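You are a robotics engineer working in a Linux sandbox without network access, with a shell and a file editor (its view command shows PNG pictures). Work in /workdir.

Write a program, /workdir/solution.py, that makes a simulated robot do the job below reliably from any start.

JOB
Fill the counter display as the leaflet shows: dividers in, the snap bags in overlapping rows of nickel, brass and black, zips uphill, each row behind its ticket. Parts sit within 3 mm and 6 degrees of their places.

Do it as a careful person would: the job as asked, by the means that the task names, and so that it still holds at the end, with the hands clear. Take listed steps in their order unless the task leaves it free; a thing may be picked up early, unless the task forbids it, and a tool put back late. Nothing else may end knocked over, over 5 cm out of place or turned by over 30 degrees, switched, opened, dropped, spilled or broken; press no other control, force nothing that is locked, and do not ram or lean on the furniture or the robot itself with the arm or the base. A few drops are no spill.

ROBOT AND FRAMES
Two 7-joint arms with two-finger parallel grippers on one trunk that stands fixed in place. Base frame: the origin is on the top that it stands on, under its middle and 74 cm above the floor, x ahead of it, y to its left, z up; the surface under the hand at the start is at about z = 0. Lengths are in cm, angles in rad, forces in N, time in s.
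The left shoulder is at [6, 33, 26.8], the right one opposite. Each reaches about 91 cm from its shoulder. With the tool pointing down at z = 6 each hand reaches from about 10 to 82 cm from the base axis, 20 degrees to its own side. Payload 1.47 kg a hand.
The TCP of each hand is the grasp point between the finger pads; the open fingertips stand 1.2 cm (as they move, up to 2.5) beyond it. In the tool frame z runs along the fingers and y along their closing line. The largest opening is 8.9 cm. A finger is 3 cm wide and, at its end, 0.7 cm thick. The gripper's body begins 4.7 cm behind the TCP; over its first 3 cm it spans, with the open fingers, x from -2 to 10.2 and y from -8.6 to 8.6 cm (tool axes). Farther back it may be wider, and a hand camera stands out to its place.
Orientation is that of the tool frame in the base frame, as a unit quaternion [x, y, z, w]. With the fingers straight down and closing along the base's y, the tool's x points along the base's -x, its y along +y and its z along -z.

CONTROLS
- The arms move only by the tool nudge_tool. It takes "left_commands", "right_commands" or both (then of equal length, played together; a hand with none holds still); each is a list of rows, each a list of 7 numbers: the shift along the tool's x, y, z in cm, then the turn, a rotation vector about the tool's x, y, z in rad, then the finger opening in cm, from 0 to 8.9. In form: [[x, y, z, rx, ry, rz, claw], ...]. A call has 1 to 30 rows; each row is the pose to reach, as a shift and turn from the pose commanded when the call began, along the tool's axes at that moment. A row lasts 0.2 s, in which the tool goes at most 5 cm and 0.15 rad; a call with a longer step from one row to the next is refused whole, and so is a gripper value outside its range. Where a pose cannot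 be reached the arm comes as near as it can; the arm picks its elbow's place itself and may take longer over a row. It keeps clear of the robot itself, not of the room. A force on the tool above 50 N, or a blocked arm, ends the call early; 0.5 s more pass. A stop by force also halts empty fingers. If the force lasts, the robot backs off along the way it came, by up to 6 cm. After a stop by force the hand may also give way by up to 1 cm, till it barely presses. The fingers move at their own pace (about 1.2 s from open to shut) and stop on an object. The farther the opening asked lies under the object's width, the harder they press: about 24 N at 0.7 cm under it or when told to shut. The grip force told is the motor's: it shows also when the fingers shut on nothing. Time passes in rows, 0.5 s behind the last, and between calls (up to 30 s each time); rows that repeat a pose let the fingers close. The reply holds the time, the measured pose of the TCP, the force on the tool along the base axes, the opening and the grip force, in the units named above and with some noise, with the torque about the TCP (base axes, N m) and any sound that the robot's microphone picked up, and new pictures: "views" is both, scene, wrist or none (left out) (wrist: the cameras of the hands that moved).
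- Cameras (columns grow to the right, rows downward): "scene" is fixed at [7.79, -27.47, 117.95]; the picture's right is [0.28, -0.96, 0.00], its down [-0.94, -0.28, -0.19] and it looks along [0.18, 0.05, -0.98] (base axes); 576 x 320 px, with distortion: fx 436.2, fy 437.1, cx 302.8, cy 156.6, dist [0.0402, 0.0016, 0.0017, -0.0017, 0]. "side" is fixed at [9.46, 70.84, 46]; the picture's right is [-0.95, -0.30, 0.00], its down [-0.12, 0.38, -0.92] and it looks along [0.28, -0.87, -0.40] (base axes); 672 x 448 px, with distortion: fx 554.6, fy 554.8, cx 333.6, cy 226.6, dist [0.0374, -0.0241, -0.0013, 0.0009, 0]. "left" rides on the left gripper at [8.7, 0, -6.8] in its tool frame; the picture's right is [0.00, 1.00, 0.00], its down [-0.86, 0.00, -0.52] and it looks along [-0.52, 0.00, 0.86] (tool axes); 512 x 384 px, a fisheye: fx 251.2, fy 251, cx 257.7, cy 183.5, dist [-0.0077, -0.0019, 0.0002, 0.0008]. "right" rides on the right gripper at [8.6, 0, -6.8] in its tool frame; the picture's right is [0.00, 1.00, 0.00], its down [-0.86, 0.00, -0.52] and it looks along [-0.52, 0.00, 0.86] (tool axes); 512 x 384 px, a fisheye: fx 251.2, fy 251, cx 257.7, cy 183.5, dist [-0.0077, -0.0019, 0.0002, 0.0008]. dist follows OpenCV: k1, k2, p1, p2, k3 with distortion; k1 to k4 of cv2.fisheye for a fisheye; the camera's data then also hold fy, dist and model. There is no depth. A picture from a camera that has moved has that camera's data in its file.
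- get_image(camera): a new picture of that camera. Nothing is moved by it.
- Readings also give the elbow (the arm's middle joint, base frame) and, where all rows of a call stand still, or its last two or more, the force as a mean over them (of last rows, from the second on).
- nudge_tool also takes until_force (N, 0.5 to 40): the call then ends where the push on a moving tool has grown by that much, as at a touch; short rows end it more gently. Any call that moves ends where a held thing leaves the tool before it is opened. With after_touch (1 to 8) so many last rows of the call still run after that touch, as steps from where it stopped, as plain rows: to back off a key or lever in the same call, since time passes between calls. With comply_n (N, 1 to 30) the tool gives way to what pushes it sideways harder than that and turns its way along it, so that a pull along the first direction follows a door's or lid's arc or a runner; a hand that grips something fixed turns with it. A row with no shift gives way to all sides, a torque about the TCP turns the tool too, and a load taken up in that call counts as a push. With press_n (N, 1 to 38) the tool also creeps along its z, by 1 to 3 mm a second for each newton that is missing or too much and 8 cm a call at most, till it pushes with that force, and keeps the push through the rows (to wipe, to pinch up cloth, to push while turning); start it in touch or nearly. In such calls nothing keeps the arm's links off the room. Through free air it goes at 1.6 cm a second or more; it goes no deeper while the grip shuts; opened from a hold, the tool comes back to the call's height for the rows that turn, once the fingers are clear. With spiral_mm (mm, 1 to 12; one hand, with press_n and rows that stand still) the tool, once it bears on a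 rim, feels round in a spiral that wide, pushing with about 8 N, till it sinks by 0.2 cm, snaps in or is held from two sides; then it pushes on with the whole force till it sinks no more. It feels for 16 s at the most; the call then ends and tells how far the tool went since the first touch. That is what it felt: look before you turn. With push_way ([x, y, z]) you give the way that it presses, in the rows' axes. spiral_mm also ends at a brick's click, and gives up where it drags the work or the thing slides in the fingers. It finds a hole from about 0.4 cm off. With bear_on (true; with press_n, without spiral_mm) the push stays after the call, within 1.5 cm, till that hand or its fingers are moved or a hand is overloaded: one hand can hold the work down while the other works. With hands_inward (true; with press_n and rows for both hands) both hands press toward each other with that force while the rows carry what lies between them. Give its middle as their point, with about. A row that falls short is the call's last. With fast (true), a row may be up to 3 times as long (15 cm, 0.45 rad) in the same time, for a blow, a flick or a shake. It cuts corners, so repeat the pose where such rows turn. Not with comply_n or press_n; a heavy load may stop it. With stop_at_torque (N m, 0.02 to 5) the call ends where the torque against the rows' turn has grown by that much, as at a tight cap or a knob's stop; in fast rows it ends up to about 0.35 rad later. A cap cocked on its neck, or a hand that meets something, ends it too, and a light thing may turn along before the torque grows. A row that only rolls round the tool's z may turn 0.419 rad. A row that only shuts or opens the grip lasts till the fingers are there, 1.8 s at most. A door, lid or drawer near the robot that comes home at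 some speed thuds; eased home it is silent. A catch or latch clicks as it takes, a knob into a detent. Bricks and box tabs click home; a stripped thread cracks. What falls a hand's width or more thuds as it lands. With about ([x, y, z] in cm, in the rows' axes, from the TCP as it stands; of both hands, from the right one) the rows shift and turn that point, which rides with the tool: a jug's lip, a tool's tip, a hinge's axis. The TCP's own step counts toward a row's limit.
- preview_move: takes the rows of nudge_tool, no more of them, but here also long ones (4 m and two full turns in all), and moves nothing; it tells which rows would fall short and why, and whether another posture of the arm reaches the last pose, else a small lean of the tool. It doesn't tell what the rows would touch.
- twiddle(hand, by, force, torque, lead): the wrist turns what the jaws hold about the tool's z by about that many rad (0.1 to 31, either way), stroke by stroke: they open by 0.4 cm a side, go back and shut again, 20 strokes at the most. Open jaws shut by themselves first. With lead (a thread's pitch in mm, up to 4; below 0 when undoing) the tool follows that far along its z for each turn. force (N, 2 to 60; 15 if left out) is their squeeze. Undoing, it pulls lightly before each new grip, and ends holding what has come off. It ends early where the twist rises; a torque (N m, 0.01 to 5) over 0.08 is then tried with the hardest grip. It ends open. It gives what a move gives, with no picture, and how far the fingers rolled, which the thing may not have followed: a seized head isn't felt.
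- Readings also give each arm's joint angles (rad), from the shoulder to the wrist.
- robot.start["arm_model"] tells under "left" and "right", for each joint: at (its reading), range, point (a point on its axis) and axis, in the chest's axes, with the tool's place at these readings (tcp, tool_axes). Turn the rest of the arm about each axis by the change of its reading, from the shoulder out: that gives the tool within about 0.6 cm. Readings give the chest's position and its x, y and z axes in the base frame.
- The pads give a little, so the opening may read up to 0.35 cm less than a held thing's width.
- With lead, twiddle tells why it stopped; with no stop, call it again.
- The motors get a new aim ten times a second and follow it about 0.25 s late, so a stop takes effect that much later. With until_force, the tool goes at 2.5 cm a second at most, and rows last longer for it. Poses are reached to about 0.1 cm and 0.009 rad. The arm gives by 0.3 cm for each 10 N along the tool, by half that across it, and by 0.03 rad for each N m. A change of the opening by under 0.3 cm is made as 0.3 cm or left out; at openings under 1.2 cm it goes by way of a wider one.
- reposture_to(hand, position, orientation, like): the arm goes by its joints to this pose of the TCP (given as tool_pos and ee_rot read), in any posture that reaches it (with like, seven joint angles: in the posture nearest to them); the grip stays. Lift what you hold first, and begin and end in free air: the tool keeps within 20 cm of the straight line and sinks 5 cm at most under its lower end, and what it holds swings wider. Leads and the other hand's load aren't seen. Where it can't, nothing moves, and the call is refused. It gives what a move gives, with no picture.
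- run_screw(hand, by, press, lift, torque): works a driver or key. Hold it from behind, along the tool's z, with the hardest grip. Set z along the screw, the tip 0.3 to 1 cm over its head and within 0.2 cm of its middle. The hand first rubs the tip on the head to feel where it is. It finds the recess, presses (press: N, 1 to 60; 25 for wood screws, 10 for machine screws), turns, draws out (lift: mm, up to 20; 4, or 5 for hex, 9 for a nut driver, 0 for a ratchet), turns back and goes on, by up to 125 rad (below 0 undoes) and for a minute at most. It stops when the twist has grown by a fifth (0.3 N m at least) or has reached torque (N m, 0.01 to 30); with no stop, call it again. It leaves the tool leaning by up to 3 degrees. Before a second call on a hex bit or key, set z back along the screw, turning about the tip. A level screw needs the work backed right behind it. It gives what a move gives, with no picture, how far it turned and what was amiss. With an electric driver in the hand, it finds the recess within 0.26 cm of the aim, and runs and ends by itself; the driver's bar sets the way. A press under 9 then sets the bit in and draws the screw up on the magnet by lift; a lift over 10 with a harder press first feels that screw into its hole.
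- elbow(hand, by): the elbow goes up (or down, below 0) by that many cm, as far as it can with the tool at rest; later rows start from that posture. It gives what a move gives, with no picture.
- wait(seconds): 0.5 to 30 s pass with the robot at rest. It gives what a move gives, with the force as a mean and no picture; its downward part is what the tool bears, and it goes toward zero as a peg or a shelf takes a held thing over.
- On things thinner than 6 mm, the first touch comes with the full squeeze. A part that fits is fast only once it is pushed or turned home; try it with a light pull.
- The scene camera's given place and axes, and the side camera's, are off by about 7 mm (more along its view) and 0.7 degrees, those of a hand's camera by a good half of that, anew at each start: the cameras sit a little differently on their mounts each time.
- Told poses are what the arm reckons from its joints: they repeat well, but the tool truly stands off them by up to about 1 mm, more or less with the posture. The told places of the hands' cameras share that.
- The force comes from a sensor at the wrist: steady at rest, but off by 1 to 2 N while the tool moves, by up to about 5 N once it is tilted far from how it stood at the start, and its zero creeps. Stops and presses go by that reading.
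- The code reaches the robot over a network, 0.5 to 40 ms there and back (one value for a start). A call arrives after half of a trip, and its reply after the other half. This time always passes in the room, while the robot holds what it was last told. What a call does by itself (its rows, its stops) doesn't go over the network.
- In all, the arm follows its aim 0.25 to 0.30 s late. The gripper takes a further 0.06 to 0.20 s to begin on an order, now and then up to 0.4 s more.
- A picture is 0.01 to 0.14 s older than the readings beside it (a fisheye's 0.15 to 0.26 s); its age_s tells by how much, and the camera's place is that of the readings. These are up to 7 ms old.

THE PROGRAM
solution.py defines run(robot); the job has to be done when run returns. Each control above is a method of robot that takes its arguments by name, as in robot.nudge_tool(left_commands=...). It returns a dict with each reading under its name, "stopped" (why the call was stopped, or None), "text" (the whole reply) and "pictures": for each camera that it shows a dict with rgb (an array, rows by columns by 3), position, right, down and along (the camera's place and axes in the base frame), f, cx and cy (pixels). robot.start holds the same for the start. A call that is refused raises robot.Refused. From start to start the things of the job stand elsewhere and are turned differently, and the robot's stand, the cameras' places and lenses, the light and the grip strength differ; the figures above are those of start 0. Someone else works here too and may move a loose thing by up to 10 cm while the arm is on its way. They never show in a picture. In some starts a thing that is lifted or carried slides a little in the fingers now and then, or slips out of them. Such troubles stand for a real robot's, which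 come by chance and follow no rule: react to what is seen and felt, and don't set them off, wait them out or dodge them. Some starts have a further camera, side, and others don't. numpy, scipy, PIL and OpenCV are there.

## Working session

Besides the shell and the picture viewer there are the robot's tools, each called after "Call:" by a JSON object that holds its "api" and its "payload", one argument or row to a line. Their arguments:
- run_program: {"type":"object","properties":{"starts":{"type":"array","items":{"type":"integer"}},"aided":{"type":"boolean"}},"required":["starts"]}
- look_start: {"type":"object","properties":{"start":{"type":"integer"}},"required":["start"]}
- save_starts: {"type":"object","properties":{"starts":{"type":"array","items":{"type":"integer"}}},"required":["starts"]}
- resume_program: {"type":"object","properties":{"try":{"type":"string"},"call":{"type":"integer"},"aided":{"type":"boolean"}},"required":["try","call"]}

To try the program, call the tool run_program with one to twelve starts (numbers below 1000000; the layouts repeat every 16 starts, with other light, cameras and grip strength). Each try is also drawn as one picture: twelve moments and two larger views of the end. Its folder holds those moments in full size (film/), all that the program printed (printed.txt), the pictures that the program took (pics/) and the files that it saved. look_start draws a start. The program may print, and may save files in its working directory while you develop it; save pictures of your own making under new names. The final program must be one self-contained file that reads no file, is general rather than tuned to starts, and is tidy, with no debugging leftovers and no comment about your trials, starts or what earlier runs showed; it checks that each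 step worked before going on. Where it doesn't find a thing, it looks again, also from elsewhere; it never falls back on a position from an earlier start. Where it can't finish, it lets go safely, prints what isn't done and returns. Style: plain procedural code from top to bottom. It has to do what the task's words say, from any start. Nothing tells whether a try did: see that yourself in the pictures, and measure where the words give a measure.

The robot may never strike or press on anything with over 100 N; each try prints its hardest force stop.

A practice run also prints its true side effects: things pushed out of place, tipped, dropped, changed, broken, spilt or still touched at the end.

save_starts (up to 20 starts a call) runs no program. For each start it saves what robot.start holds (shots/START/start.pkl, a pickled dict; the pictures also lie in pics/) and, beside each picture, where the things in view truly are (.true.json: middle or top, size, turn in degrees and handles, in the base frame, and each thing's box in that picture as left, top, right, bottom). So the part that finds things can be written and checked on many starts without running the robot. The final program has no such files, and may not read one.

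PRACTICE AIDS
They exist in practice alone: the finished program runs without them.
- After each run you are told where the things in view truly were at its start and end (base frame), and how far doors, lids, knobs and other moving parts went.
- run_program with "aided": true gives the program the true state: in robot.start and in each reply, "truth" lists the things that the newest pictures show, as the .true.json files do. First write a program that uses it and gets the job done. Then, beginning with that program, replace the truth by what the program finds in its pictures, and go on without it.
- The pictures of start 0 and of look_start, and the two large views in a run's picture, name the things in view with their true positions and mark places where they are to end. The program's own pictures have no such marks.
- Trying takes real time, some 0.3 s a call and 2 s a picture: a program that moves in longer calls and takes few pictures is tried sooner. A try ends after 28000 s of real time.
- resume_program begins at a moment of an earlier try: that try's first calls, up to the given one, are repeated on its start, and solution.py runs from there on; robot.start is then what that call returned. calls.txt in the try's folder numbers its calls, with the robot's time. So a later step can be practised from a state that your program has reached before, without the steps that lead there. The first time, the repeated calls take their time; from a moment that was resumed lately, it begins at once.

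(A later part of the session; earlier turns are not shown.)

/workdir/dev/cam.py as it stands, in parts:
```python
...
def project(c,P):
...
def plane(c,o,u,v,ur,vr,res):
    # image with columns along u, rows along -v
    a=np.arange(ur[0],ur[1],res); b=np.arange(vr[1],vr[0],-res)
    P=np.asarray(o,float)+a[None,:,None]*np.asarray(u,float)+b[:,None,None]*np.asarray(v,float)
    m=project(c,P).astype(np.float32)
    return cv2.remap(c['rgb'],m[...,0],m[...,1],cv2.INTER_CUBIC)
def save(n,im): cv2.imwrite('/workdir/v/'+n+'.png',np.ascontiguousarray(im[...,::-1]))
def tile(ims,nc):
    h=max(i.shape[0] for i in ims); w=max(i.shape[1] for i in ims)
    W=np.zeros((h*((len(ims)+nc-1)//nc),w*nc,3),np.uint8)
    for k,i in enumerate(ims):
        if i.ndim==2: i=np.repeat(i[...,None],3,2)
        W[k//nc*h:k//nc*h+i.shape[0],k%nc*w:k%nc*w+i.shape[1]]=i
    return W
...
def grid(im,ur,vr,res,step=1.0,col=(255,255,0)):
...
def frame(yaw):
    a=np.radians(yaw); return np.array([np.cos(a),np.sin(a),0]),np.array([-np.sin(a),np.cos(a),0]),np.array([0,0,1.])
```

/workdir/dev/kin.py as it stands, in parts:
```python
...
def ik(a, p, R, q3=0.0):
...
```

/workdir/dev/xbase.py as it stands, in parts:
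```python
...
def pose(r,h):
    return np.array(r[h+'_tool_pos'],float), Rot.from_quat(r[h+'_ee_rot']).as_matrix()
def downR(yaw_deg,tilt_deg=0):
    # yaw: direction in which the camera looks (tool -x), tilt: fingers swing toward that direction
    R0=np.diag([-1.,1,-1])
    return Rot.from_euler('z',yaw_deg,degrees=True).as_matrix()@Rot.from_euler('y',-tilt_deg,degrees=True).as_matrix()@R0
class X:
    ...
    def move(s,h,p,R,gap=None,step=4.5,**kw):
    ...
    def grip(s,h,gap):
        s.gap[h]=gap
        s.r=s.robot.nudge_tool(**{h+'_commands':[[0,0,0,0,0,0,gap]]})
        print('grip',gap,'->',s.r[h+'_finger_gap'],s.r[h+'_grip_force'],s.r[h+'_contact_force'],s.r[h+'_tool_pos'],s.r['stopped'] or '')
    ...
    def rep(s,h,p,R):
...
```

View /workdir/v/a.png

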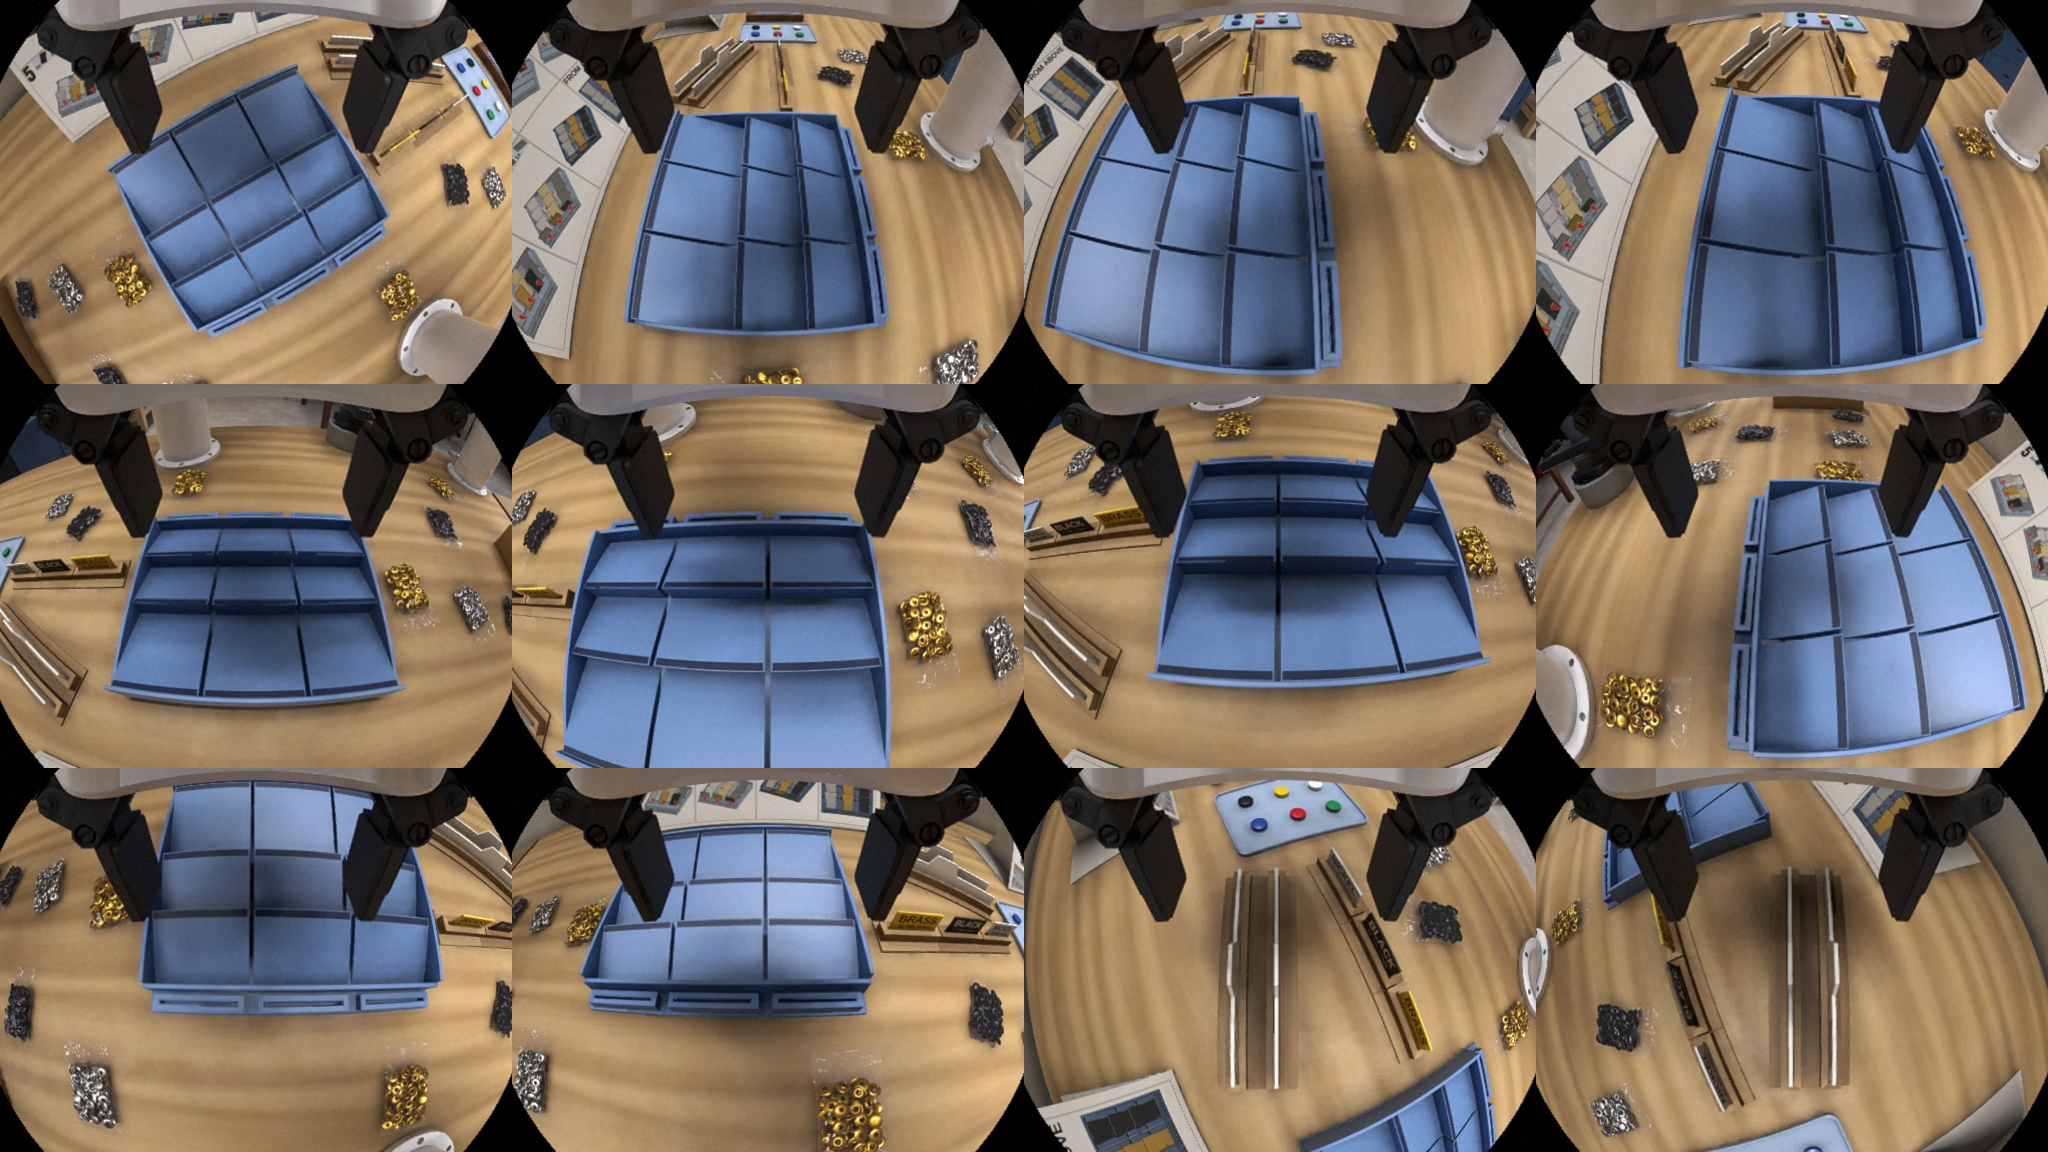

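```bash
cd /workdir/dev; cat > edgefit.py <<'E'
import numpy as np, cv2
from cam import *
from scipy.spatial.transform import Rotation as Rot
from scipy.optimize import least_squares
def box(x0,x1,y0,y1,z0,z1):
    return np.r_[np.eye(3),-np.eye(3)],np.array([x1,y1,z1,-x0,-y0,-z0],float)
def hidden(eye,P,solids):
    d=eye-P; d=d/np.linalg.norm(d,axis=-1,keepdims=True); out=np.zeros(P.shape[:-1],bool)
    for n,o in solids:
        den=d@n.T; num=o-P@n.T
        den=np.where(np.abs(den)<1e-9,1e-9,den); t=num/den
        t0=np.where(den<0,t,-1e9).max(-1); t1=np.where(den>0,t,1e9).min(-1)
        out|=(t1>np.maximum(t0,0.0)+0.06)
    return out
def hand_solids(gap):
    g=gap/2
    return [box(-2,1.9,g-0.3,g+1.6,-6,2.6 if gap<7 else 1.7),box(-2,1.9,-g-1.6,-g+0.3,-6,2.6 if gap<7 else 1.7),box(-2,2,g-0.3,g+5,-6,-1),box(-2,2,-g-5,-g+0.3,-6,-1),box(-5,4,-9,9,-20,-4.9)]
def chans(rgb):
    f=cv2.GaussianBlur(rgb.astype(np.float32),(0,0),0.6)
    s=f.sum(2)
    return np.dstack([np.sqrt(s/765), (f[...,2]-f[...,0])/(s+120)])
def adj(c,Rt,cal,dv=np.zeros(6)):
    c=dict(c); W=Rot.from_rotvec(dv[3:]).as_matrix()@Rt@Rot.from_rotvec(cal[3:]).as_matrix()@Rt.T
    c['position']=c['position']+Rt@cal[:3]+dv[:3]
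    M=Rot.from_matrix(np.stack([c['right'],c['down'],c['along']],1)).as_matrix()
    c['right'],c['down'],c['along']=(W@M).T
    return c
def measure(c,ch,A,B,N,chan,hw,reach):
    """N points to the brighter side for steps; hw>0: dark band of that half width along N, hw<0 bright band"""
    a,b=project(c,A),project(c,B); M=(A+B)/2; m=project(c,M)
    t=b-a; L=np.linalg.norm(t,axis=1); n=np.c_[-t[:,1],t[:,0]]/(L[:,None]+1e-9)
    sc=((project(c,M+0.1*N)-m)*n).sum(1)/0.1; n*=np.sign(sc)[:,None]; w=np.maximum(np.abs(sc*hw),0.9)
    pts=project(c,A[:,None]+np.linspace(0,1,7)[None,:,None]*(B-A)[:,None])
    s=np.arange(-reach,reach+0.01,0.25)
    def prof(off):
        q=(pts[:,:,None,:]+(s[None,None,:]+off[:,None,None])[...,None]*n[:,None,None,:]).astype(np.float32).reshape(len(A),-1,2)
        v=cv2.remap(ch,q[...,0],q[...,1],cv2.INTER_CUBIC).reshape(len(A),7,len(s),-1).mean(1)
        return v[np.arange(len(A)),:,chan]
    one=np.ones(len(A))
    step=prof(one)-prof(-one)
    band=(prof(w+1)-prof(w-1)+prof(-w-1)-prof(-w+1))/2*np.sign(hw)[:,None]
    r=np.where((hw==0)[:,None],step,band)
    k=np.argmax(r,1); ok=(k>0)&(k<len(s)-1); k=np.clip(k,1,len(s)-2); i=np.arange(len(A))
    y0,y1,y2=r[i,k-1],r[i,k],r[i,k+1]
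    off=s[k]+0.25*np.clip((y0-y2)/(2*(y0-2*y1+y2)-1e-9),-1,1)
    H,Wd=ch.shape[:2]
    ok&=(y1>0.025)&(L>3)&(m[:,0]>6)&(m[:,0]<Wd-7)&(m[:,1]>5)&(m[:,1]<H-6)&(np.hypot(m[:,0]-c['cx'],m[:,1]-c['cy'])<245)&(np.abs(sc)>3)
    return m+off[:,None]*n,n,ok,y1
E
cat > fitdisp.py <<'E'
from edgefit import *
import pickle,sys
P0=dict(W=12.5,hw=3.1,yb=11.35,hb=4.6,yf=-9.55,yp=-11.35,sx=4.1,sl=0.404,z0=0.4,y0=-9.25,y1=-3.4,y2=2.45,s0=-4.0,s1=1.85,s2=10.25,py=-10.5,ph=1.5,px=8.2,pl=3.05,sw=0.22,pw=0.17,e0=-3.5,e1=2.35,e2=10.9,t=0.3,Wb=12.5,yf2=-9.25,pf=-11.2)
def model(p):
    E=[]
    def add(a,b,n,ch,hw,tag,k=None):
        a,b=np.array(a,float),np.array(b,float)
        for i in range(k): E.append((a+(b-a)*i/k,a+(b-a)*(i+1)/k,np.array(n,float),ch,hw,tag))
    ys=[p['y0'],p['y1'],p['y2']]; z=lambda k,y:p['z0']+(y-ys[k])*p['sl']
    for sg in(-1,1):
        for k,(ya,yb,n) in enumerate([(-7,-3.9,3),(-1.2,1.9,3),(4.6,10.2,5)]):
            add([sg*p['sx'],ya,z(k,ya)],[sg*p['sx'],yb,z(k,yb)],[1,0,0],0,p['sw'],'slot',n)
        add([sg*p['W'],-9,p['hw']],[sg*p['W'],8,p['hw']],[-sg,0,0],1,0,'sidetop%d'%sg,10)
        add([sg*p['Wb'],-9,0],[sg*p['Wb'],11,0],[0,0,1],1,0,'sidebot%d'%sg,10)
        add([sg*(p['W']-p['t']),-8.5,p['hw']],[sg*(p['W']-p['t']),-5.5,p['hw']],[sg,0,0],0,0,'sidein',2)
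        add([sg*(p['W']-p['t']),-2.5,p['hw']],[sg*(p['W']-p['t']),0,p['hw']],[sg,0,0],0,0,'sidein',2)
        add([sg*(p['W']-p['t']),3.5,p['hw']],[sg*(p['W']-p['t']),6.5,p['hw']],[sg,0,0],0,0,'sidein',2)
    for l in(-1,0,1):
        for k in range(3):
            y=p['s%d'%k]; add([l*8.2-3.3,y,z(k,y)],[l*8.2+3.3,y,z(k,y)],[0,-0.93,-0.37],0,0,'strip%d'%k,4)
            y=p['e%d'%k]; add([l*8.2-3.3,y,z(k,y)],[l*8.2+3.3,y,z(k,y)],[0,0.93,0.37],1,0,'stripe%d'%k,4)
        add([l*p['px']-2.6,p['py'],p['ph']],[l*p['px']+2.6,p['py'],p['ph']],[0,1,0],0,p['pw'],'pocket',4)
        for sg in(-1,1):
            add([l*p['px']+sg*p['pl'],p['py']-0.15,p['ph']],[l*p['px']+sg*p['pl'],p['py']+0.15,p['ph']],[sg,0,0],0,0,'pend',1)
        add([l*p['px']-3,p['pf'],p['ph']],[l*p['px']+3,p['pf'],p['ph']],[0,1,0],1,0,'ptop',4)
    add([-12,p['yb'],p['hb']],[12,p['yb'],p['hb']],[0,-1,0],1,0,'backtop',12)
    add([-12,p['yb'],0],[12,p['yb'],0],[0,0,1],1,0,'backbot',12)
    add([-12,p['yp'],0],[12,p['yp'],0],[0,0,1],1,0,'frontbot',12)
    add([-12,p['yf2'],p['hw']],[12,p['yf2'],p['hw']],[0,-1,0],0,0,'frontin',12)
    add([-12,p['yf'],p['hw']],[12,p['yf'],p['hw']],[0,1,0],0,0,'frontout',12)
    return [np.array(x) for x in zip(*E)]
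def solids(p):
    S=[box(-12.45,12.45,-11.3,11.3,0,0.35),box(-12.45,12.45,11.05,11.3,0,4.55),box(-12.45,12.45,p['yf']+.05,p['yf2']-.05,0,p['hw']-.05),box(-12.45,-12.25,-9.5,11.3,0,p['hw']-.05),box(12.25,12.45,-9.5,11.3,0,p['hw']-.05)]
    ys=[p['y0'],p['y1'],p['y2'],11.05]
    for k in range(3):
        n,o=box(-12.2,12.2,ys[k],ys[k+1],0,9); n[2]=[0,-p['sl'],1]; o[2]=p['z0']-ys[k]*p['sl']-0.05; S.append((n,o))
    return S
def facing(tag,e,p):
    ok=np.ones(len(tag),bool)
    ok[tag=='sidetop1']=e[0]<11; ok[tag=='sidetop-1']=e[0]>-11
    ok[tag=='sidebot1']=e[0]>14; ok[tag=='sidebot-1']=e[0]<-14
    ok[tag=='backtop']=e[1]<10; ok[tag=='backbot']=e[1]>13; ok[tag=='frontbot']=e[1]<-14; ok[tag=='ptop']=e[1]>-8
    ok[tag=='frontin']=e[1]>-7; ok[tag=='frontout']=e[1]<-12
    return ok
if __name__=='__main__':
    L=[r for t,h,r in pickle.load(open('../runs/004_start8/log.pkl','rb')) if t=='disp']
    names=[k for k in P0 if k not in('sw','pw','z0')]
    p=dict(P0); cal=np.zeros(6); dp=np.array([36.7,-20.9,np.radians(-91),0]); dv=np.zeros((len(L),6))
    for r in L: r['c']=r['pictures']['right']; r['ch']=chans(r['c']['rgb'])
    def T(dp): return Rot.from_euler('z',dp[2]).as_matrix(),np.array([dp[0],dp[1],dp[3]])
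    for it,reach in enumerate([8,6,4,3,2.5,2,2]):
        A,B,N,ch,hw,tag=model(p); R,o=T(dp); obs=[]
        for i,r in enumerate(L):
            c=adj(r['c'],r['pose'][1],cal,dv[i]); e=(c['position']-o)@R
            m,n,ok,st=measure(c,r['ch'],A@R.T+o,B@R.T+o,N@R.T,ch,hw,reach)
            M=(A+B)/2; tp,Rt=r['pose']
            ok&=facing(tag,e,p)&~hidden(e,M,solids(p))&~hidden((c['position']-tp)@Rt,(M@R.T+o-tp)@Rt,hand_solids(8.9))
            if it<2: ok&=np.array([t[:4] in('slot','pock','back') or t[:5] in('sidet','sideb') or t in('strip0','strip1','strip2','frontbot') for t in tag])
            obs.append((m[ok],n[ok],ok))
        x0=np.r_[cal,dp,[p[k] for k in names],dv.ravel()]
        def unpack(x): return x[:6],x[6:10],{**P0,**dict(zip(names,x[10:10+len(names)]))},x[10+len(names):].reshape(-1,6)
        cache={}
        def res(x,parts=False):
            cal,dp,p,dv=unpack(x); key=x[10:10+len(names)].tobytes()
            if key not in cache: A,B=model(p)[:2]; cache[key]=(A+B)/2
            R,o=T(dp); M=cache[key]@R.T+o; out=[]
            for i,r in enumerate(L):
                m,n,ok=obs[i]; out.append(((project(adj(r['c'],r['pose'][1],cal,dv[i]),M[ok])-m)*n).sum(1))
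            if parts: return out
            e=np.concatenate(out); k=reach/5; e=np.sign(e)*np.sqrt(np.log1p((e/k)**2))*k/0.3
            return np.r_[e,(dv[:,:3]/0.02).ravel(),(dv[:,3:]/0.0007).ravel(),(x[10:10+len(names)]-[P0[k] for k in names])/(0.3 if it>0 else 0.02),(p['yb']+p['yp'])/0.001,dp[3]/0.1]
        x=least_squares(res,x0,x_scale='jac',max_nfev=8).x
        cal,dp,p,dv=unpack(x); out=res(x,True); e=np.concatenate(out)
        print(it,len(e),'med',np.median(np.abs(e)).round(3),cal.round(3),dp.round(3),np.degrees(dp[2]).round(2))
    print({k:round(float(v),3) for k,v in p.items()}); print(dv.std(0).round(4))
    tg=np.concatenate([tag[o[2]] for o in obs])
    print({str(t):(int((tg==t).sum()),round(float(np.median(np.abs(e[tg==t]))),2)) for t in sorted(set(tg))})
    pickle.dump((cal,dp,p,dv),open('fit8.pkl','wb'))
E
time python3 fitdisp.py
```

```text
0 1667 med 0.098 [-0.275 -0.096  0.298 -0.003 -0.002 -0.001] [ 36.604 -20.767  -1.587   0.116] -90.91
1 1661 med 0.098 [-0.201 -0.106  0.181 -0.003 -0.003 -0.001] [ 36.614 -20.763  -1.586   0.106] -90.86
2 2577 med 0.135 [-0.218 -0.108  0.21  -0.004 -0.002 -0.001] [ 36.607 -20.761  -1.586   0.096] -90.87
3 2543 med 0.12 [-0.219 -0.106  0.191 -0.003 -0.002 -0.001] [ 36.611 -20.761  -1.586   0.105] -90.86
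4 2514 med 0.118 [-0.22  -0.107  0.185 -0.003 -0.002 -0.001] [ 36.612 -20.761  -1.586   0.109] -90.85
5 2520 med 0.118 [-0.22  -0.107  0.183 -0.003 -0.002 -0.002] [ 36.612 -20.761  -1.586   0.112] -90.85
6 2519 med 0.117 [-0.22  -0.107  0.184 -0.003 -0.002 -0.002] [ 36.612 -20.761  -1.586   0.111] -90.85
{'W': 12.628, 'hw': 3.251, 'yb': 11.417, 'hb': 4.482, 'yf': -9.703, 'yp': -11.417, 'sx': 4.136, 'sl': 0.409, 'z0': 0.4, 'y0': -9.361, 'y1': -3.529, 'y2': 2.304, 's0': -4.022, 's1': 1.833, 's2': 10.404, 'py': -10.643, 'ph': 1.536, 'px': 8.263, 'pl': 3.129, 'sw': 0.22, 'pw': 0.17, 'e0': -3.351, 'e1': 2.489, 'e2': 11.037, 't': 0.416, 'Wb': 12.5, 'yf2': -9.058, 'pf': -11.32}
[0.043  0.0459 0.0324 0.0013 0.001  0.0008]
{'backtop': (140, 0.14), 'frontbot': (12, 0.07), 'frontin': (123, 1.08), 'frontout': (5, 0.02), 'pend': (31, 0.32), 'pocket': (134, 0.13), 'ptop': (143, 0.14), 'sidein': (201, 0.14), 'sidetop-1': (152, 0.15), 'sidetop1': (163, 0.1), 'slot': (429, 0.1), 'strip0': (231, 0.09), 'strip1': (232, 0.08), 'strip2': (174, 0.09), 'stripe0': (140, 0.18), 'stripe1': (79, 0.17), 'stripe2': (130, 0.14)}
real	0m21.455s
user	0m27.031s
sys	0m0.229s
```

```bash
cd /workdir/dev; cat > t1.py <<'E'
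from fitdisp import *
cal,dp,p,dv=pickle.load(open('fit8.pkl','rb'))
L=[r for t,h,r in pickle.load(open('../runs/004_start8/log.pkl','rb'))]
C=[adj(r['pictures']['right'],r['pose'][1],cal,dv[i] if i<21 else np.zeros(6)) for i,r in enumerate(L)]
u,v,w=frame(np.degrees(dp[2])); o=np.array([dp[0],dp[1],dp[3]])
g=lambda im:(255*(im/255.)**0.7).astype(np.uint8)
ims=[]
def G(c,o,a,b,ur,vr,res=0.017): return grid(g(plane(c,o,a,b,ur,vr,res)),ur,vr,res)
ims.append(G(C[4],o+12.2*u,v,w,(-13,13),(-0.5,5)))
ims.append(G(C[4],o-4*u,v,w,(-13,13),(-0.5,5)))
ims.append(G(C[17],o+1.5*w,u,v,(-13,13),(-12.5,-8.5)))
u2,v2,w=frame(-23); o2=np.array([43.3-.09,-49.6+.14,0.1])
ims.append(G(C[21],o2,v2,w,(-13,13),(-0.5,5.5)))
u2,v2,w=frame(-90); o2=np.array([33.5-.09,-48+.14,0.1])
ims.append(G(C[31],o2,u2,w,(-13,13),(-0.5,4.5)))
save('a',np.vstack(ims))
# slot profile on the back ramp
for i,sg in((19,1),(20,1),(10,1),(17,-1)):
    xs=np.arange(-0.6,0.61,0.06); ys=np.linspace(6,9,30) if i in(20,10) else np.linspace(-5.5,-4.3,20); y0=p['y2'] if i in(20,10) else p['y0']
    P=o+(sg*p['sx']+xs)[None,:,None]*u+ys[:,None,None]*v+(0.4+(ys-y0)*p['sl'])[:,None,None]*w
    m=project(C[i],P).astype(np.float32); print(i,cv2.remap(C[i]['rgb'],m[...,0],m[...,1],cv2.INTER_CUBIC).mean((0,2)).round())
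for i,l in((17,0),(18,0),(18,1)):
    ys=np.arange(-0.6,0.61,0.06); xs=np.linspace(-2,2,30)+l*8.27
    P=o+xs[:,None,None]*u+(p['py']+ys)[None,:,None]*v+p['ph']*w
    m=project(C[i],P).astype(np.float32); print(i,cv2.remap(C[i]['rgb'],m[...,0],m[...,1],cv2.INTER_CUBIC).mean((0,2)).round())
E
python3 t1.py
```

```text
19 [157. 157. 158. 159. 162. 152. 127. 100.  76.  65.  64.  63.  78. 106.
 145. 164. 161. 160. 159. 159. 160.]
20 [93. 93. 92. 91. 92. 94. 83. 61. 38. 22. 17. 17. 30. 57. 88. 95. 94. 93.
 92. 92. 93.]
10 [129. 129. 129. 129. 130. 129. 120.  89.  70.  63.  62.  62.  65.  80.
 105. 121. 122. 122. 122. 123. 123.]
17 [79. 79. 79. 78. 79. 79. 81. 58. 25.  5.  2.  4. 22. 46. 62. 72. 74. 74.
 74. 74. 74.]
17 [135. 149. 150. 150. 152. 150. 124.  87.  80.  92.  95.  85.  77.  92.
 116. 135. 140. 139. 139. 140. 134.]
18 [131. 140. 142. 142. 142. 140. 132. 117. 104.  96.  93.  88.  86.  99.
 118. 132. 138. 138. 137. 136. 131.]
18 [134. 141. 144. 145. 145. 143. 134. 113. 101. 101. 100.  96.  94. 105.
 122. 134. 140. 140. 139. 138. 134.]
```

View /workdir/v/a.png

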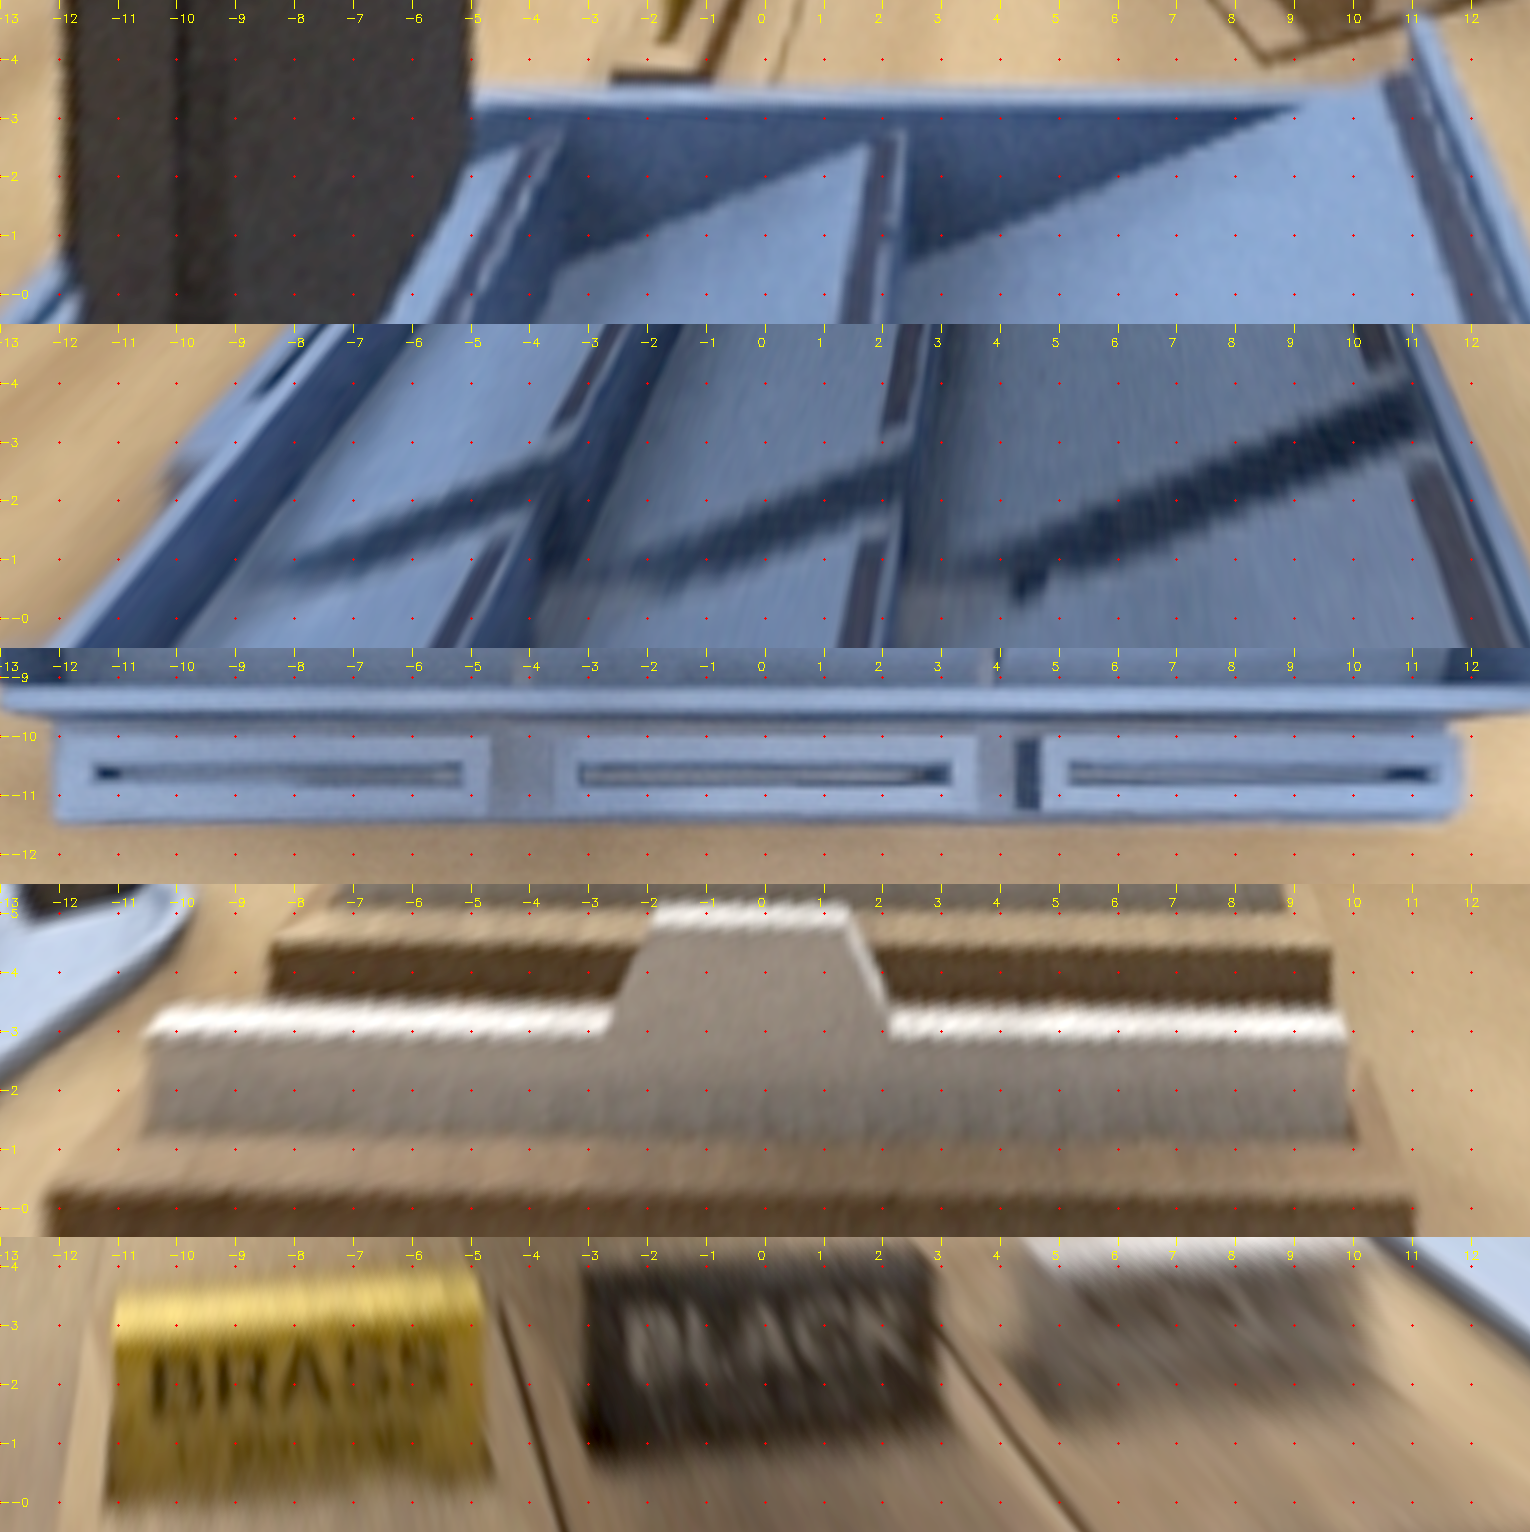

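```bash
cd /workdir
cd dev; cat > e3.py <<'E'
def run(robot):
    x=X(robot)
    T={}
    for t in robot.start['truth']: T.setdefault(t['name'],[]).append(t)
    x.move('left',[30,45,33],downR(0))
    d=T['counter display'][0]; c=np.array(d['centre'])*[1,1,0]; a=np.radians(d['yaw'])
    u=np.array([np.cos(a),np.sin(a),0]); v=np.array([-u[1],u[0],0]); y0=d['yaw']+90; w=np.array([0,0,1.])
    def rel(tag):
        r=robot.get_image(camera='right'); r['pose']=pose(x.r,'right'); r['gap']=x.r['right_finger_gap']
        x.log.append((tag,'right',r)); pickle.dump(x.log,open('log.pkl','wb'))
        for t in r['truth']:
            p=np.array(t['centre'])-c
            if np.linalg.norm(p[:2])<15: print('   ',tag,t['name'],np.round([p@u,p@v,p[2]],2),t['yaw']-d['yaw'],t['tilt'],t['foot_top_z'],t['size'])
    x.rep('right',c+[0,0,20],downR(y0+180))
    s,co=np.sin(np.radians(22.2)),np.cos(np.radians(22.2)); up=co*v+s*w; nn=-s*v+co*w
    for b,lane,tier,off in [(T['brass snap bag'][1],0,2,0.8),(T['nickel snap bag'][1],-1,2,0.3),(T['black snap bag'][0],0,1,0.3)]:
        bc=np.array(b['centre'])*[1,1,0]; ba=np.radians(b['yaw']+90); bv=np.array([np.cos(ba),np.sin(ba),0])
        g=bc-1.3*bv; R=downR(b['yaw']+270)
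        x.rep('right',g+[0,0,12],R); x.grip('right',6.8); rel('pre')
        x.move('right',g+[0,0,2.5],R); rel('low')
        x.grip('right',4.3); rel('grip')
        x.move('right',g+[0,0,12],R); rel('lift')
        foot=c+lane*8.27*u+[-9.25,-3.42,2.41][tier]*v+0.445*w
        R=downR(y0+180,-22.2)
        p=foot+(3.1+0.7+off)*up+2.5*nn
        x.rep('right',p+[0,0,8],R); rel('over')
        x.move('right',p+0.6*nn,R)
        x.move('right',p-0.4*nn,R,step=0.15,until_force=3); rel('touch')
        x.grip('right',5.8); rel('open')
        x.r=robot.wait(seconds=2)
        x.move('right',p+8*nn,R); rel('away')
        x.rep('right',c+[0,0,20],downR(y0+180))
E
cat xbase.py kin.py e3.py > ../solution.py
```

```text
(no output)
```

Call:
{"api": "run_program", "payload": {
  "starts": [8],
  "aided": true
}}

```text
start 8: the program ran to its end; ended at 62 s after 62 calls; force stops 0; side effects: none; picture: runs/005_start8/film.png
truly, at the start (base frame, cm): counter display middle [36.7, -20.9, 2.3], turned -91.0 degrees; nickel snap bag middle [18.3, -1.3, 0.9], turned -85.0 degrees; nickel snap bag middle [40.8, 8.6, 0.9], turned -74.0 degrees; nickel snap bag middle [18.6, -57.1, 0.9], turned -85.0 degrees; brass snap bag middle [14.1, 18.1, 0.9], turned -65.0 degrees; brass snap bag middle [37.5, -2.7, 0.9], turned -85.0 degrees; brass snap bag middle [17.8, -30.7, 0.9], turned -91.0 degrees; black snap bag middle [25.5, 10.3, 0.9], turned -96.0 degrees; black snap bag middle [43.3, 19.3, 0.9], turned -114.0 degrees; black snap bag middle [24.4, -48.3, 0.9], turned -117.0 degrees; row divider middle [43.3, -49.6, 2.7], turned -23.0 degrees; row divider middle [46.7, -51.0, 2.7], turned -23.0 degrees; nickel ticket middle [33.5, -55.8, 2.2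], turned -90.0 degrees; brass ticket middle [33.5, -40.2, 2.2], turned -90.0 degrees; black ticket middle [33.5, -48.0, 2.2], turned -90.0 degrees; divider rest middle [45.0, -50.3, 0.8], turned -113.0 degrees
truly, at the end (base frame, cm): counter display middle [36.7, -20.8, 2.3], turned -91.0 degrees; nickel snap bag middle [18.3, -1.3, 0.9], turned -85.0 degrees; nickel snap bag middle [43.4, -12.8, 3.2], turned -91.0 degrees; nickel snap bag middle [18.6, -57.1, 0.9], turned -85.0 degrees; brass snap bag middle [14.1, 18.1, 0.9], turned -65.0 degrees; brass snap bag middle [43.3, -20.9, 3.2], turned -91.0 degrees; brass snap bag middle [17.8, -30.7, 0.9], turned -91.0 degrees; black snap bag middle [37.5, -21.0, 3.2], turned -91.0 degrees; black snap bag middle [43.3, 19.3, 0.9], turned -114.0 degrees; black snap bag middle [24.4, -48.3, 0.9], turned -117.0 degrees; row divider middle [43.3, -49.6, 2.7], turned -23.0 degrees; row divider middle [46.7, -51.0, 2.7], turned -23.0 degrees; nickel ticket middle [33.5, -55.8, 2.2], turned -90.0 degrees; brass ticket middle [33.5, -40.2, 2.2], turned -90.0 degrees; black ticket middle [33.5, -48.0, 2.2], turned -90.0 degrees; counter display leaflet middle [66.8, -24.2, 13.3], turned -92.0 degrees
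ckel snap bag [-8.22  6.56  3.2 ] 0.0 22 [0.7, 5.7] [5.1, 8.8, 1.7]
    lift brass snap bag [-0.12  6.6   3.2 ] 0.0 22 [0.8, 5.6] [5.1, 8.8, 1.7]
right rep dt 1.9 real 4.2 [ 36.1 -20.9  12.3] err [-0.02 -0.01 -0.03] [ 0.001 -0.003 -0.001] dq [-0.01 -0.    0.02  0.    0.02 -0.01 -0.01] q [ 0.4 -0.5  0.   3.  -0.4  0.4  0.8] 
    over counter display [-0.1 -0.   2.3] 0.0 0 [0.0, 4.6] [25.0, 22.7, 4.6]
    over nickel snap bag [-8.22  6.56  3.2 ] 0.0 22 [0.7, 5.7] [5.1, 8.8, 1.7]
    over brass snap bag [-0.12  6.6   3.2 ] 0.0 22 [0.8, 5.6] [5.1, 8.8, 1.7]
    over black snap bag [ 0.08  1.2  11.1 ] 0.0 22 [8.7, 13.6] [5.1, 8.8, 1.7]
right t 53.5 to [ 35.9  -20.89   4.86] err [-0.09  0.03 -0.02] rot [-0.002  0.003 -0.001] F [0.1, 0.5, -0.2] gap 4.75 15.6 q [-0.396, -0.199, 0.649, 2.937, -1.133, -0.014, 1.419] 
right t 55.1 to [ 36.28 -20.89   3.94] err [-0.2  -0.01  0.56] rot [-0.004  0.001 -0.004] F [-0.2, 0.7, 0.8] gap 4.75 15.3 q [-0.538, -0.175, 0.77, 2.901, -1.274, -0.019, 1.546] stopped in row 5 (right hand): the force on the tool changed by as much as was asked; the commanded pose now lies on the row's line, as far along as the tool got
    touch counter display [-0.1 -0.   2.3] 0.0 0 [0.0, 4.6] [25.0, 22.7, 4.6]
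    touch nickel snap bag [-8.22  6.56  3.2 ] 0.0 22 [0.7, 5.7] [5.1, 8.8, 1.7]
    touch brass snap bag [-0.12  6.6   3.2 ] 0.0 22 [0.8, 5.6] [5.1, 8.8, 1.7]
    touch black snap bag [0.08 1.2  3.3 ] 0.0 22 [0.9, 5.8] [5.1, 8.8, 1.7]
grip 5.8 -> 5.81 0.0 [0.0, 0.9, 0.4] [36.08, -20.9, 4.49] 
    open counter display [-0.1 -0.   2.3] 0.0 0 [0.0, 4.6] [25.0, 22.7, 4.6]
    open nickel snap bag [-8.22  6.56  3.2 ] 0.0 22 [0.7, 5.7] [5.1, 8.8, 1.7]
    open brass snap bag [-0.12  6.6   3.2 ] 0.0 22 [0.8, 5.6] [5.1, 8.8, 1.7]
    open black snap bag [0.09 0.8  3.2 ] 0.0 22 [0.8, 5.6] [5.1, 8.8, 1.7]
right t 60.1 to [ 33.11 -20.84  11.72] err [-0.05  0.01 -0.04] rot [0.006 0.001 0.008] F [0.1, 0.6, 0.2] gap 5.81 0.0 q [0.485, -0.663, -0.035, 3.079, -0.475, 0.417, 0.871] 
    away counter display [-0.1 -0.   2.3] 0.0 0 [0.0, 4.6] [25.0, 22.7, 4.6]
    away nickel snap bag [-8.22  6.56  3.2 ] 0.0 22 [0.7, 5.7] [5.1, 8.8, 1.7]
    away brass snap bag [-0.12  6.6   3.2 ] 0.0 22 [0.8, 5.6] [5.1, 8.8, 1.7]
    away black snap bag [0.09 0.8  3.2 ] 0.0 22 [0.8, 5.6] [5.1, 8.8, 1.7]
right rep dt 1.5 real 1.6 [ 36.7 -20.9  20. ] err [ 0.01 -0.01 -0.01] [0.    0.004 0.003] dq [ 0.02  0.   -0.02 -0.   -0.01  0.    0.  ] q [ 0.4 -0.5  0.   2.6  0.   1.   0.4]
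```

```bash
cd /workdir/dev; grep -v 'counter display' ../runs/005_start8/printed.txt | sed 's/ q \[.*\] / /; s/\[5.1, 8.8, 1.7\]//' | cut -c1-170 | head -36; python3 -c "
from cam import *
import pickle
L=pickle.load(open('../runs/005_start8/log.pkl','rb'))
ims=[r['pictures'][h]['rgb'][::-1,::-1] for t,h,r in L]
save('a',tile([ims[i] for i in (0,1,2,3,4,5,7,8,11,16,20,23)],4))
"
```

```text
left t 3.1 to [30 45 33] err [-0.07  0.03 -0.05] rot [-0.002 -0.002  0.   ] F [-0.1, 0.2, -0.2] gap 8.88 0.1 
right rep dt 3.1 real 3.2 [ 36.7 -20.9  20. ] err [-0.05  0.04 -0.01] [-0.006 -0.002  0.001] dq [ 0.    0.    0.    0.   -0.01 -0.    0.01] 
right rep dt 2.1 real 3.3 [36.2 -2.8 12. ] err [ 0.09 -0.09  0.02] [ 0.    -0.002 -0.003] dq [-0.06 -0.    0.05  0.   -0.   -0.    0.  ] 
grip 6.8 -> 6.8 0.0 [-0.2, 0.2, 0.0] [36.21, -2.82, 12.01] 
right t 11.8 to [36.2  -2.81  2.5 ] err [-0.04 -0.05  0.  ] rot [-0.004  0.004  0.005] F [-0.1, 0.5, 0.3] gap 6.8 0.1 
grip 4.3 -> 4.75 15.2 [-0.2, 0.0, 0.5] [36.16, -2.85, 2.55] 
right t 14.9 to [36.2  -2.81 12.  ] err [ 0.01 -0.05 -0.03] rot [ 0.    -0.002 -0.003] F [-0.2, -0.2, -0.6] gap 4.75 14.8 
right rep dt 1.3 real 2.8 [ 42.4 -21.   12.5] err [-0.03 -0.04 -0.07] [-0.002 -0.001 -0.001] dq [ 0.01  0.   -0.01 -0.   -0.01 -0.    0.01] 
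    over brass snap bag [ 0.07  7.5  11.4 ] 0.0 22 [8.9, 13.8] 
right t 17.4 to [ 42.2  -21.     5.05] err [0.03 0.07 0.04] rot [-0.001  0.001  0.001] F [-0.1, 0.6, -0.4] gap 4.75 15.4 
right t 19.1 to [ 42.57 -21.     4.13] err [-0.15  0.    0.55] rot [-0.002 -0.001 -0.001] F [-0.5, 0.8, 0.6] gap 4.75 15.7 stopped in row 6 (right hand): the force on the
    touch brass snap bag [0.07 7.6  3.6 ] 0.0 22 [1.2, 6.0] 
grip 5.8 -> 5.81 0.1 [-0.1, 0.7, 0.1] [42.42, -21.0, 4.67] 
    open brass snap bag [-0.12  6.7   3.2 ] 1.0 21 [0.8, 5.7] 
right t 23.9 to [ 39.4  -20.95  11.9 ] err [-0.   -0.   -0.04] rot [0.007 0.003 0.003] F [0.0, 0.7, -0.2] gap 5.81 0.0 
    away brass snap bag [-0.12  6.7   3.2 ] 1.0 21 [0.8, 5.7] 
right rep dt 1.6 real 1.8 [ 36.7 -20.9  20. ] err [ 0.04 -0.02  0.04] [ 0.002 -0.002  0.001] dq [ 0.02 -0.   -0.02  0.   -0.01 -0.    0.  ] 
right rep dt 1.6 real 1.8 [39.6  8.2 12. ] err [-0.01  0.05 -0.05] [-0.006  0.001 -0.002] dq [ 0.01  0.01 -0.   -0.01 -0.    0.01  0.01] 
grip 6.8 -> 6.8 0.0 [0.0, 0.3, -0.1] [39.54, 8.27, 11.94] 
    pre brass snap bag [-0.12  6.7   3.2 ] 1.0 21 [0.8, 5.7] 
right t 29.5 to [39.55  8.24  2.5 ] err [0.01 0.06 0.04] rot [ 0.003 -0.006 -0.002] F [-0.3, 0.3, -0.2] gap 6.8 0.2 
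    low brass snap bag [-0.12  6.7   3.2 ] 1.0 21 [0.8, 5.7] 
grip 4.3 -> 4.75 15.6 [0.0, 0.2, 0.5] [39.59, 8.26, 2.63] 
    grip brass snap bag [-0.12  6.7   3.2 ] 1.0 21 [0.8, 5.7] 
right t 32.6 to [39.55  8.24 12.  ] err [-0.04 -0.1  -0.13] rot [-0.002 -0.     0.002] F [-0.3, 0.2, -0.5] gap 4.75 15.6 
    lift brass snap bag [-0.12  6.7   3.2 ] 1.0 21 [0.8, 5.7] 
right rep dt 1.6 real 3.0 [ 42.1 -12.7  12.3] err [-0.   -0.01 -0.02] [0.003 0.001 0.004] dq [ 0.01 -0.   -0.01  0.    0.   -0.   -0.01] 
    over nickel snap bag [-8.23  7.16 11.1 ] 0.0 21 [8.7, 13.6] 
    over brass snap bag [-0.12  6.7   3.2 ] 1.0 21 [0.8, 5.7] 
right t 35.2 to [ 41.88 -12.72   4.86] err [ 0.1  -0.05  0.06] rot [-0.002 -0.007 -0.005] F [0.3, 0.6, -0.2] gap 4.75 15.6 
right t 36.7 to [ 42.26 -12.73   3.94] err [-0.28  0.03  0.57] rot [ 0.002  0.001 -0.005] F [-0.7, 0.9, 0.3] gap 4.75 15.5 stopped in row 5 (right hand): the force on the
    touch nickel snap bag [-8.22  7.06  3.4 ] -1.0 21 [0.9, 5.8] 
    touch brass snap bag [-0.12  6.7   3.2 ] 1.0 21 [0.8, 5.7] 
grip 5.8 -> 5.78 0.0 [-0.2, -1.7, -0.5] [42.02, -12.92, 4.44] 
    open nickel snap bag [-8.22  6.56  3.2 ] 0.0 22 [0.7, 5.7] 
    open brass snap bag [-0.12  6.6   3.2 ] 0.0 22 [0.8, 5.6] 
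```

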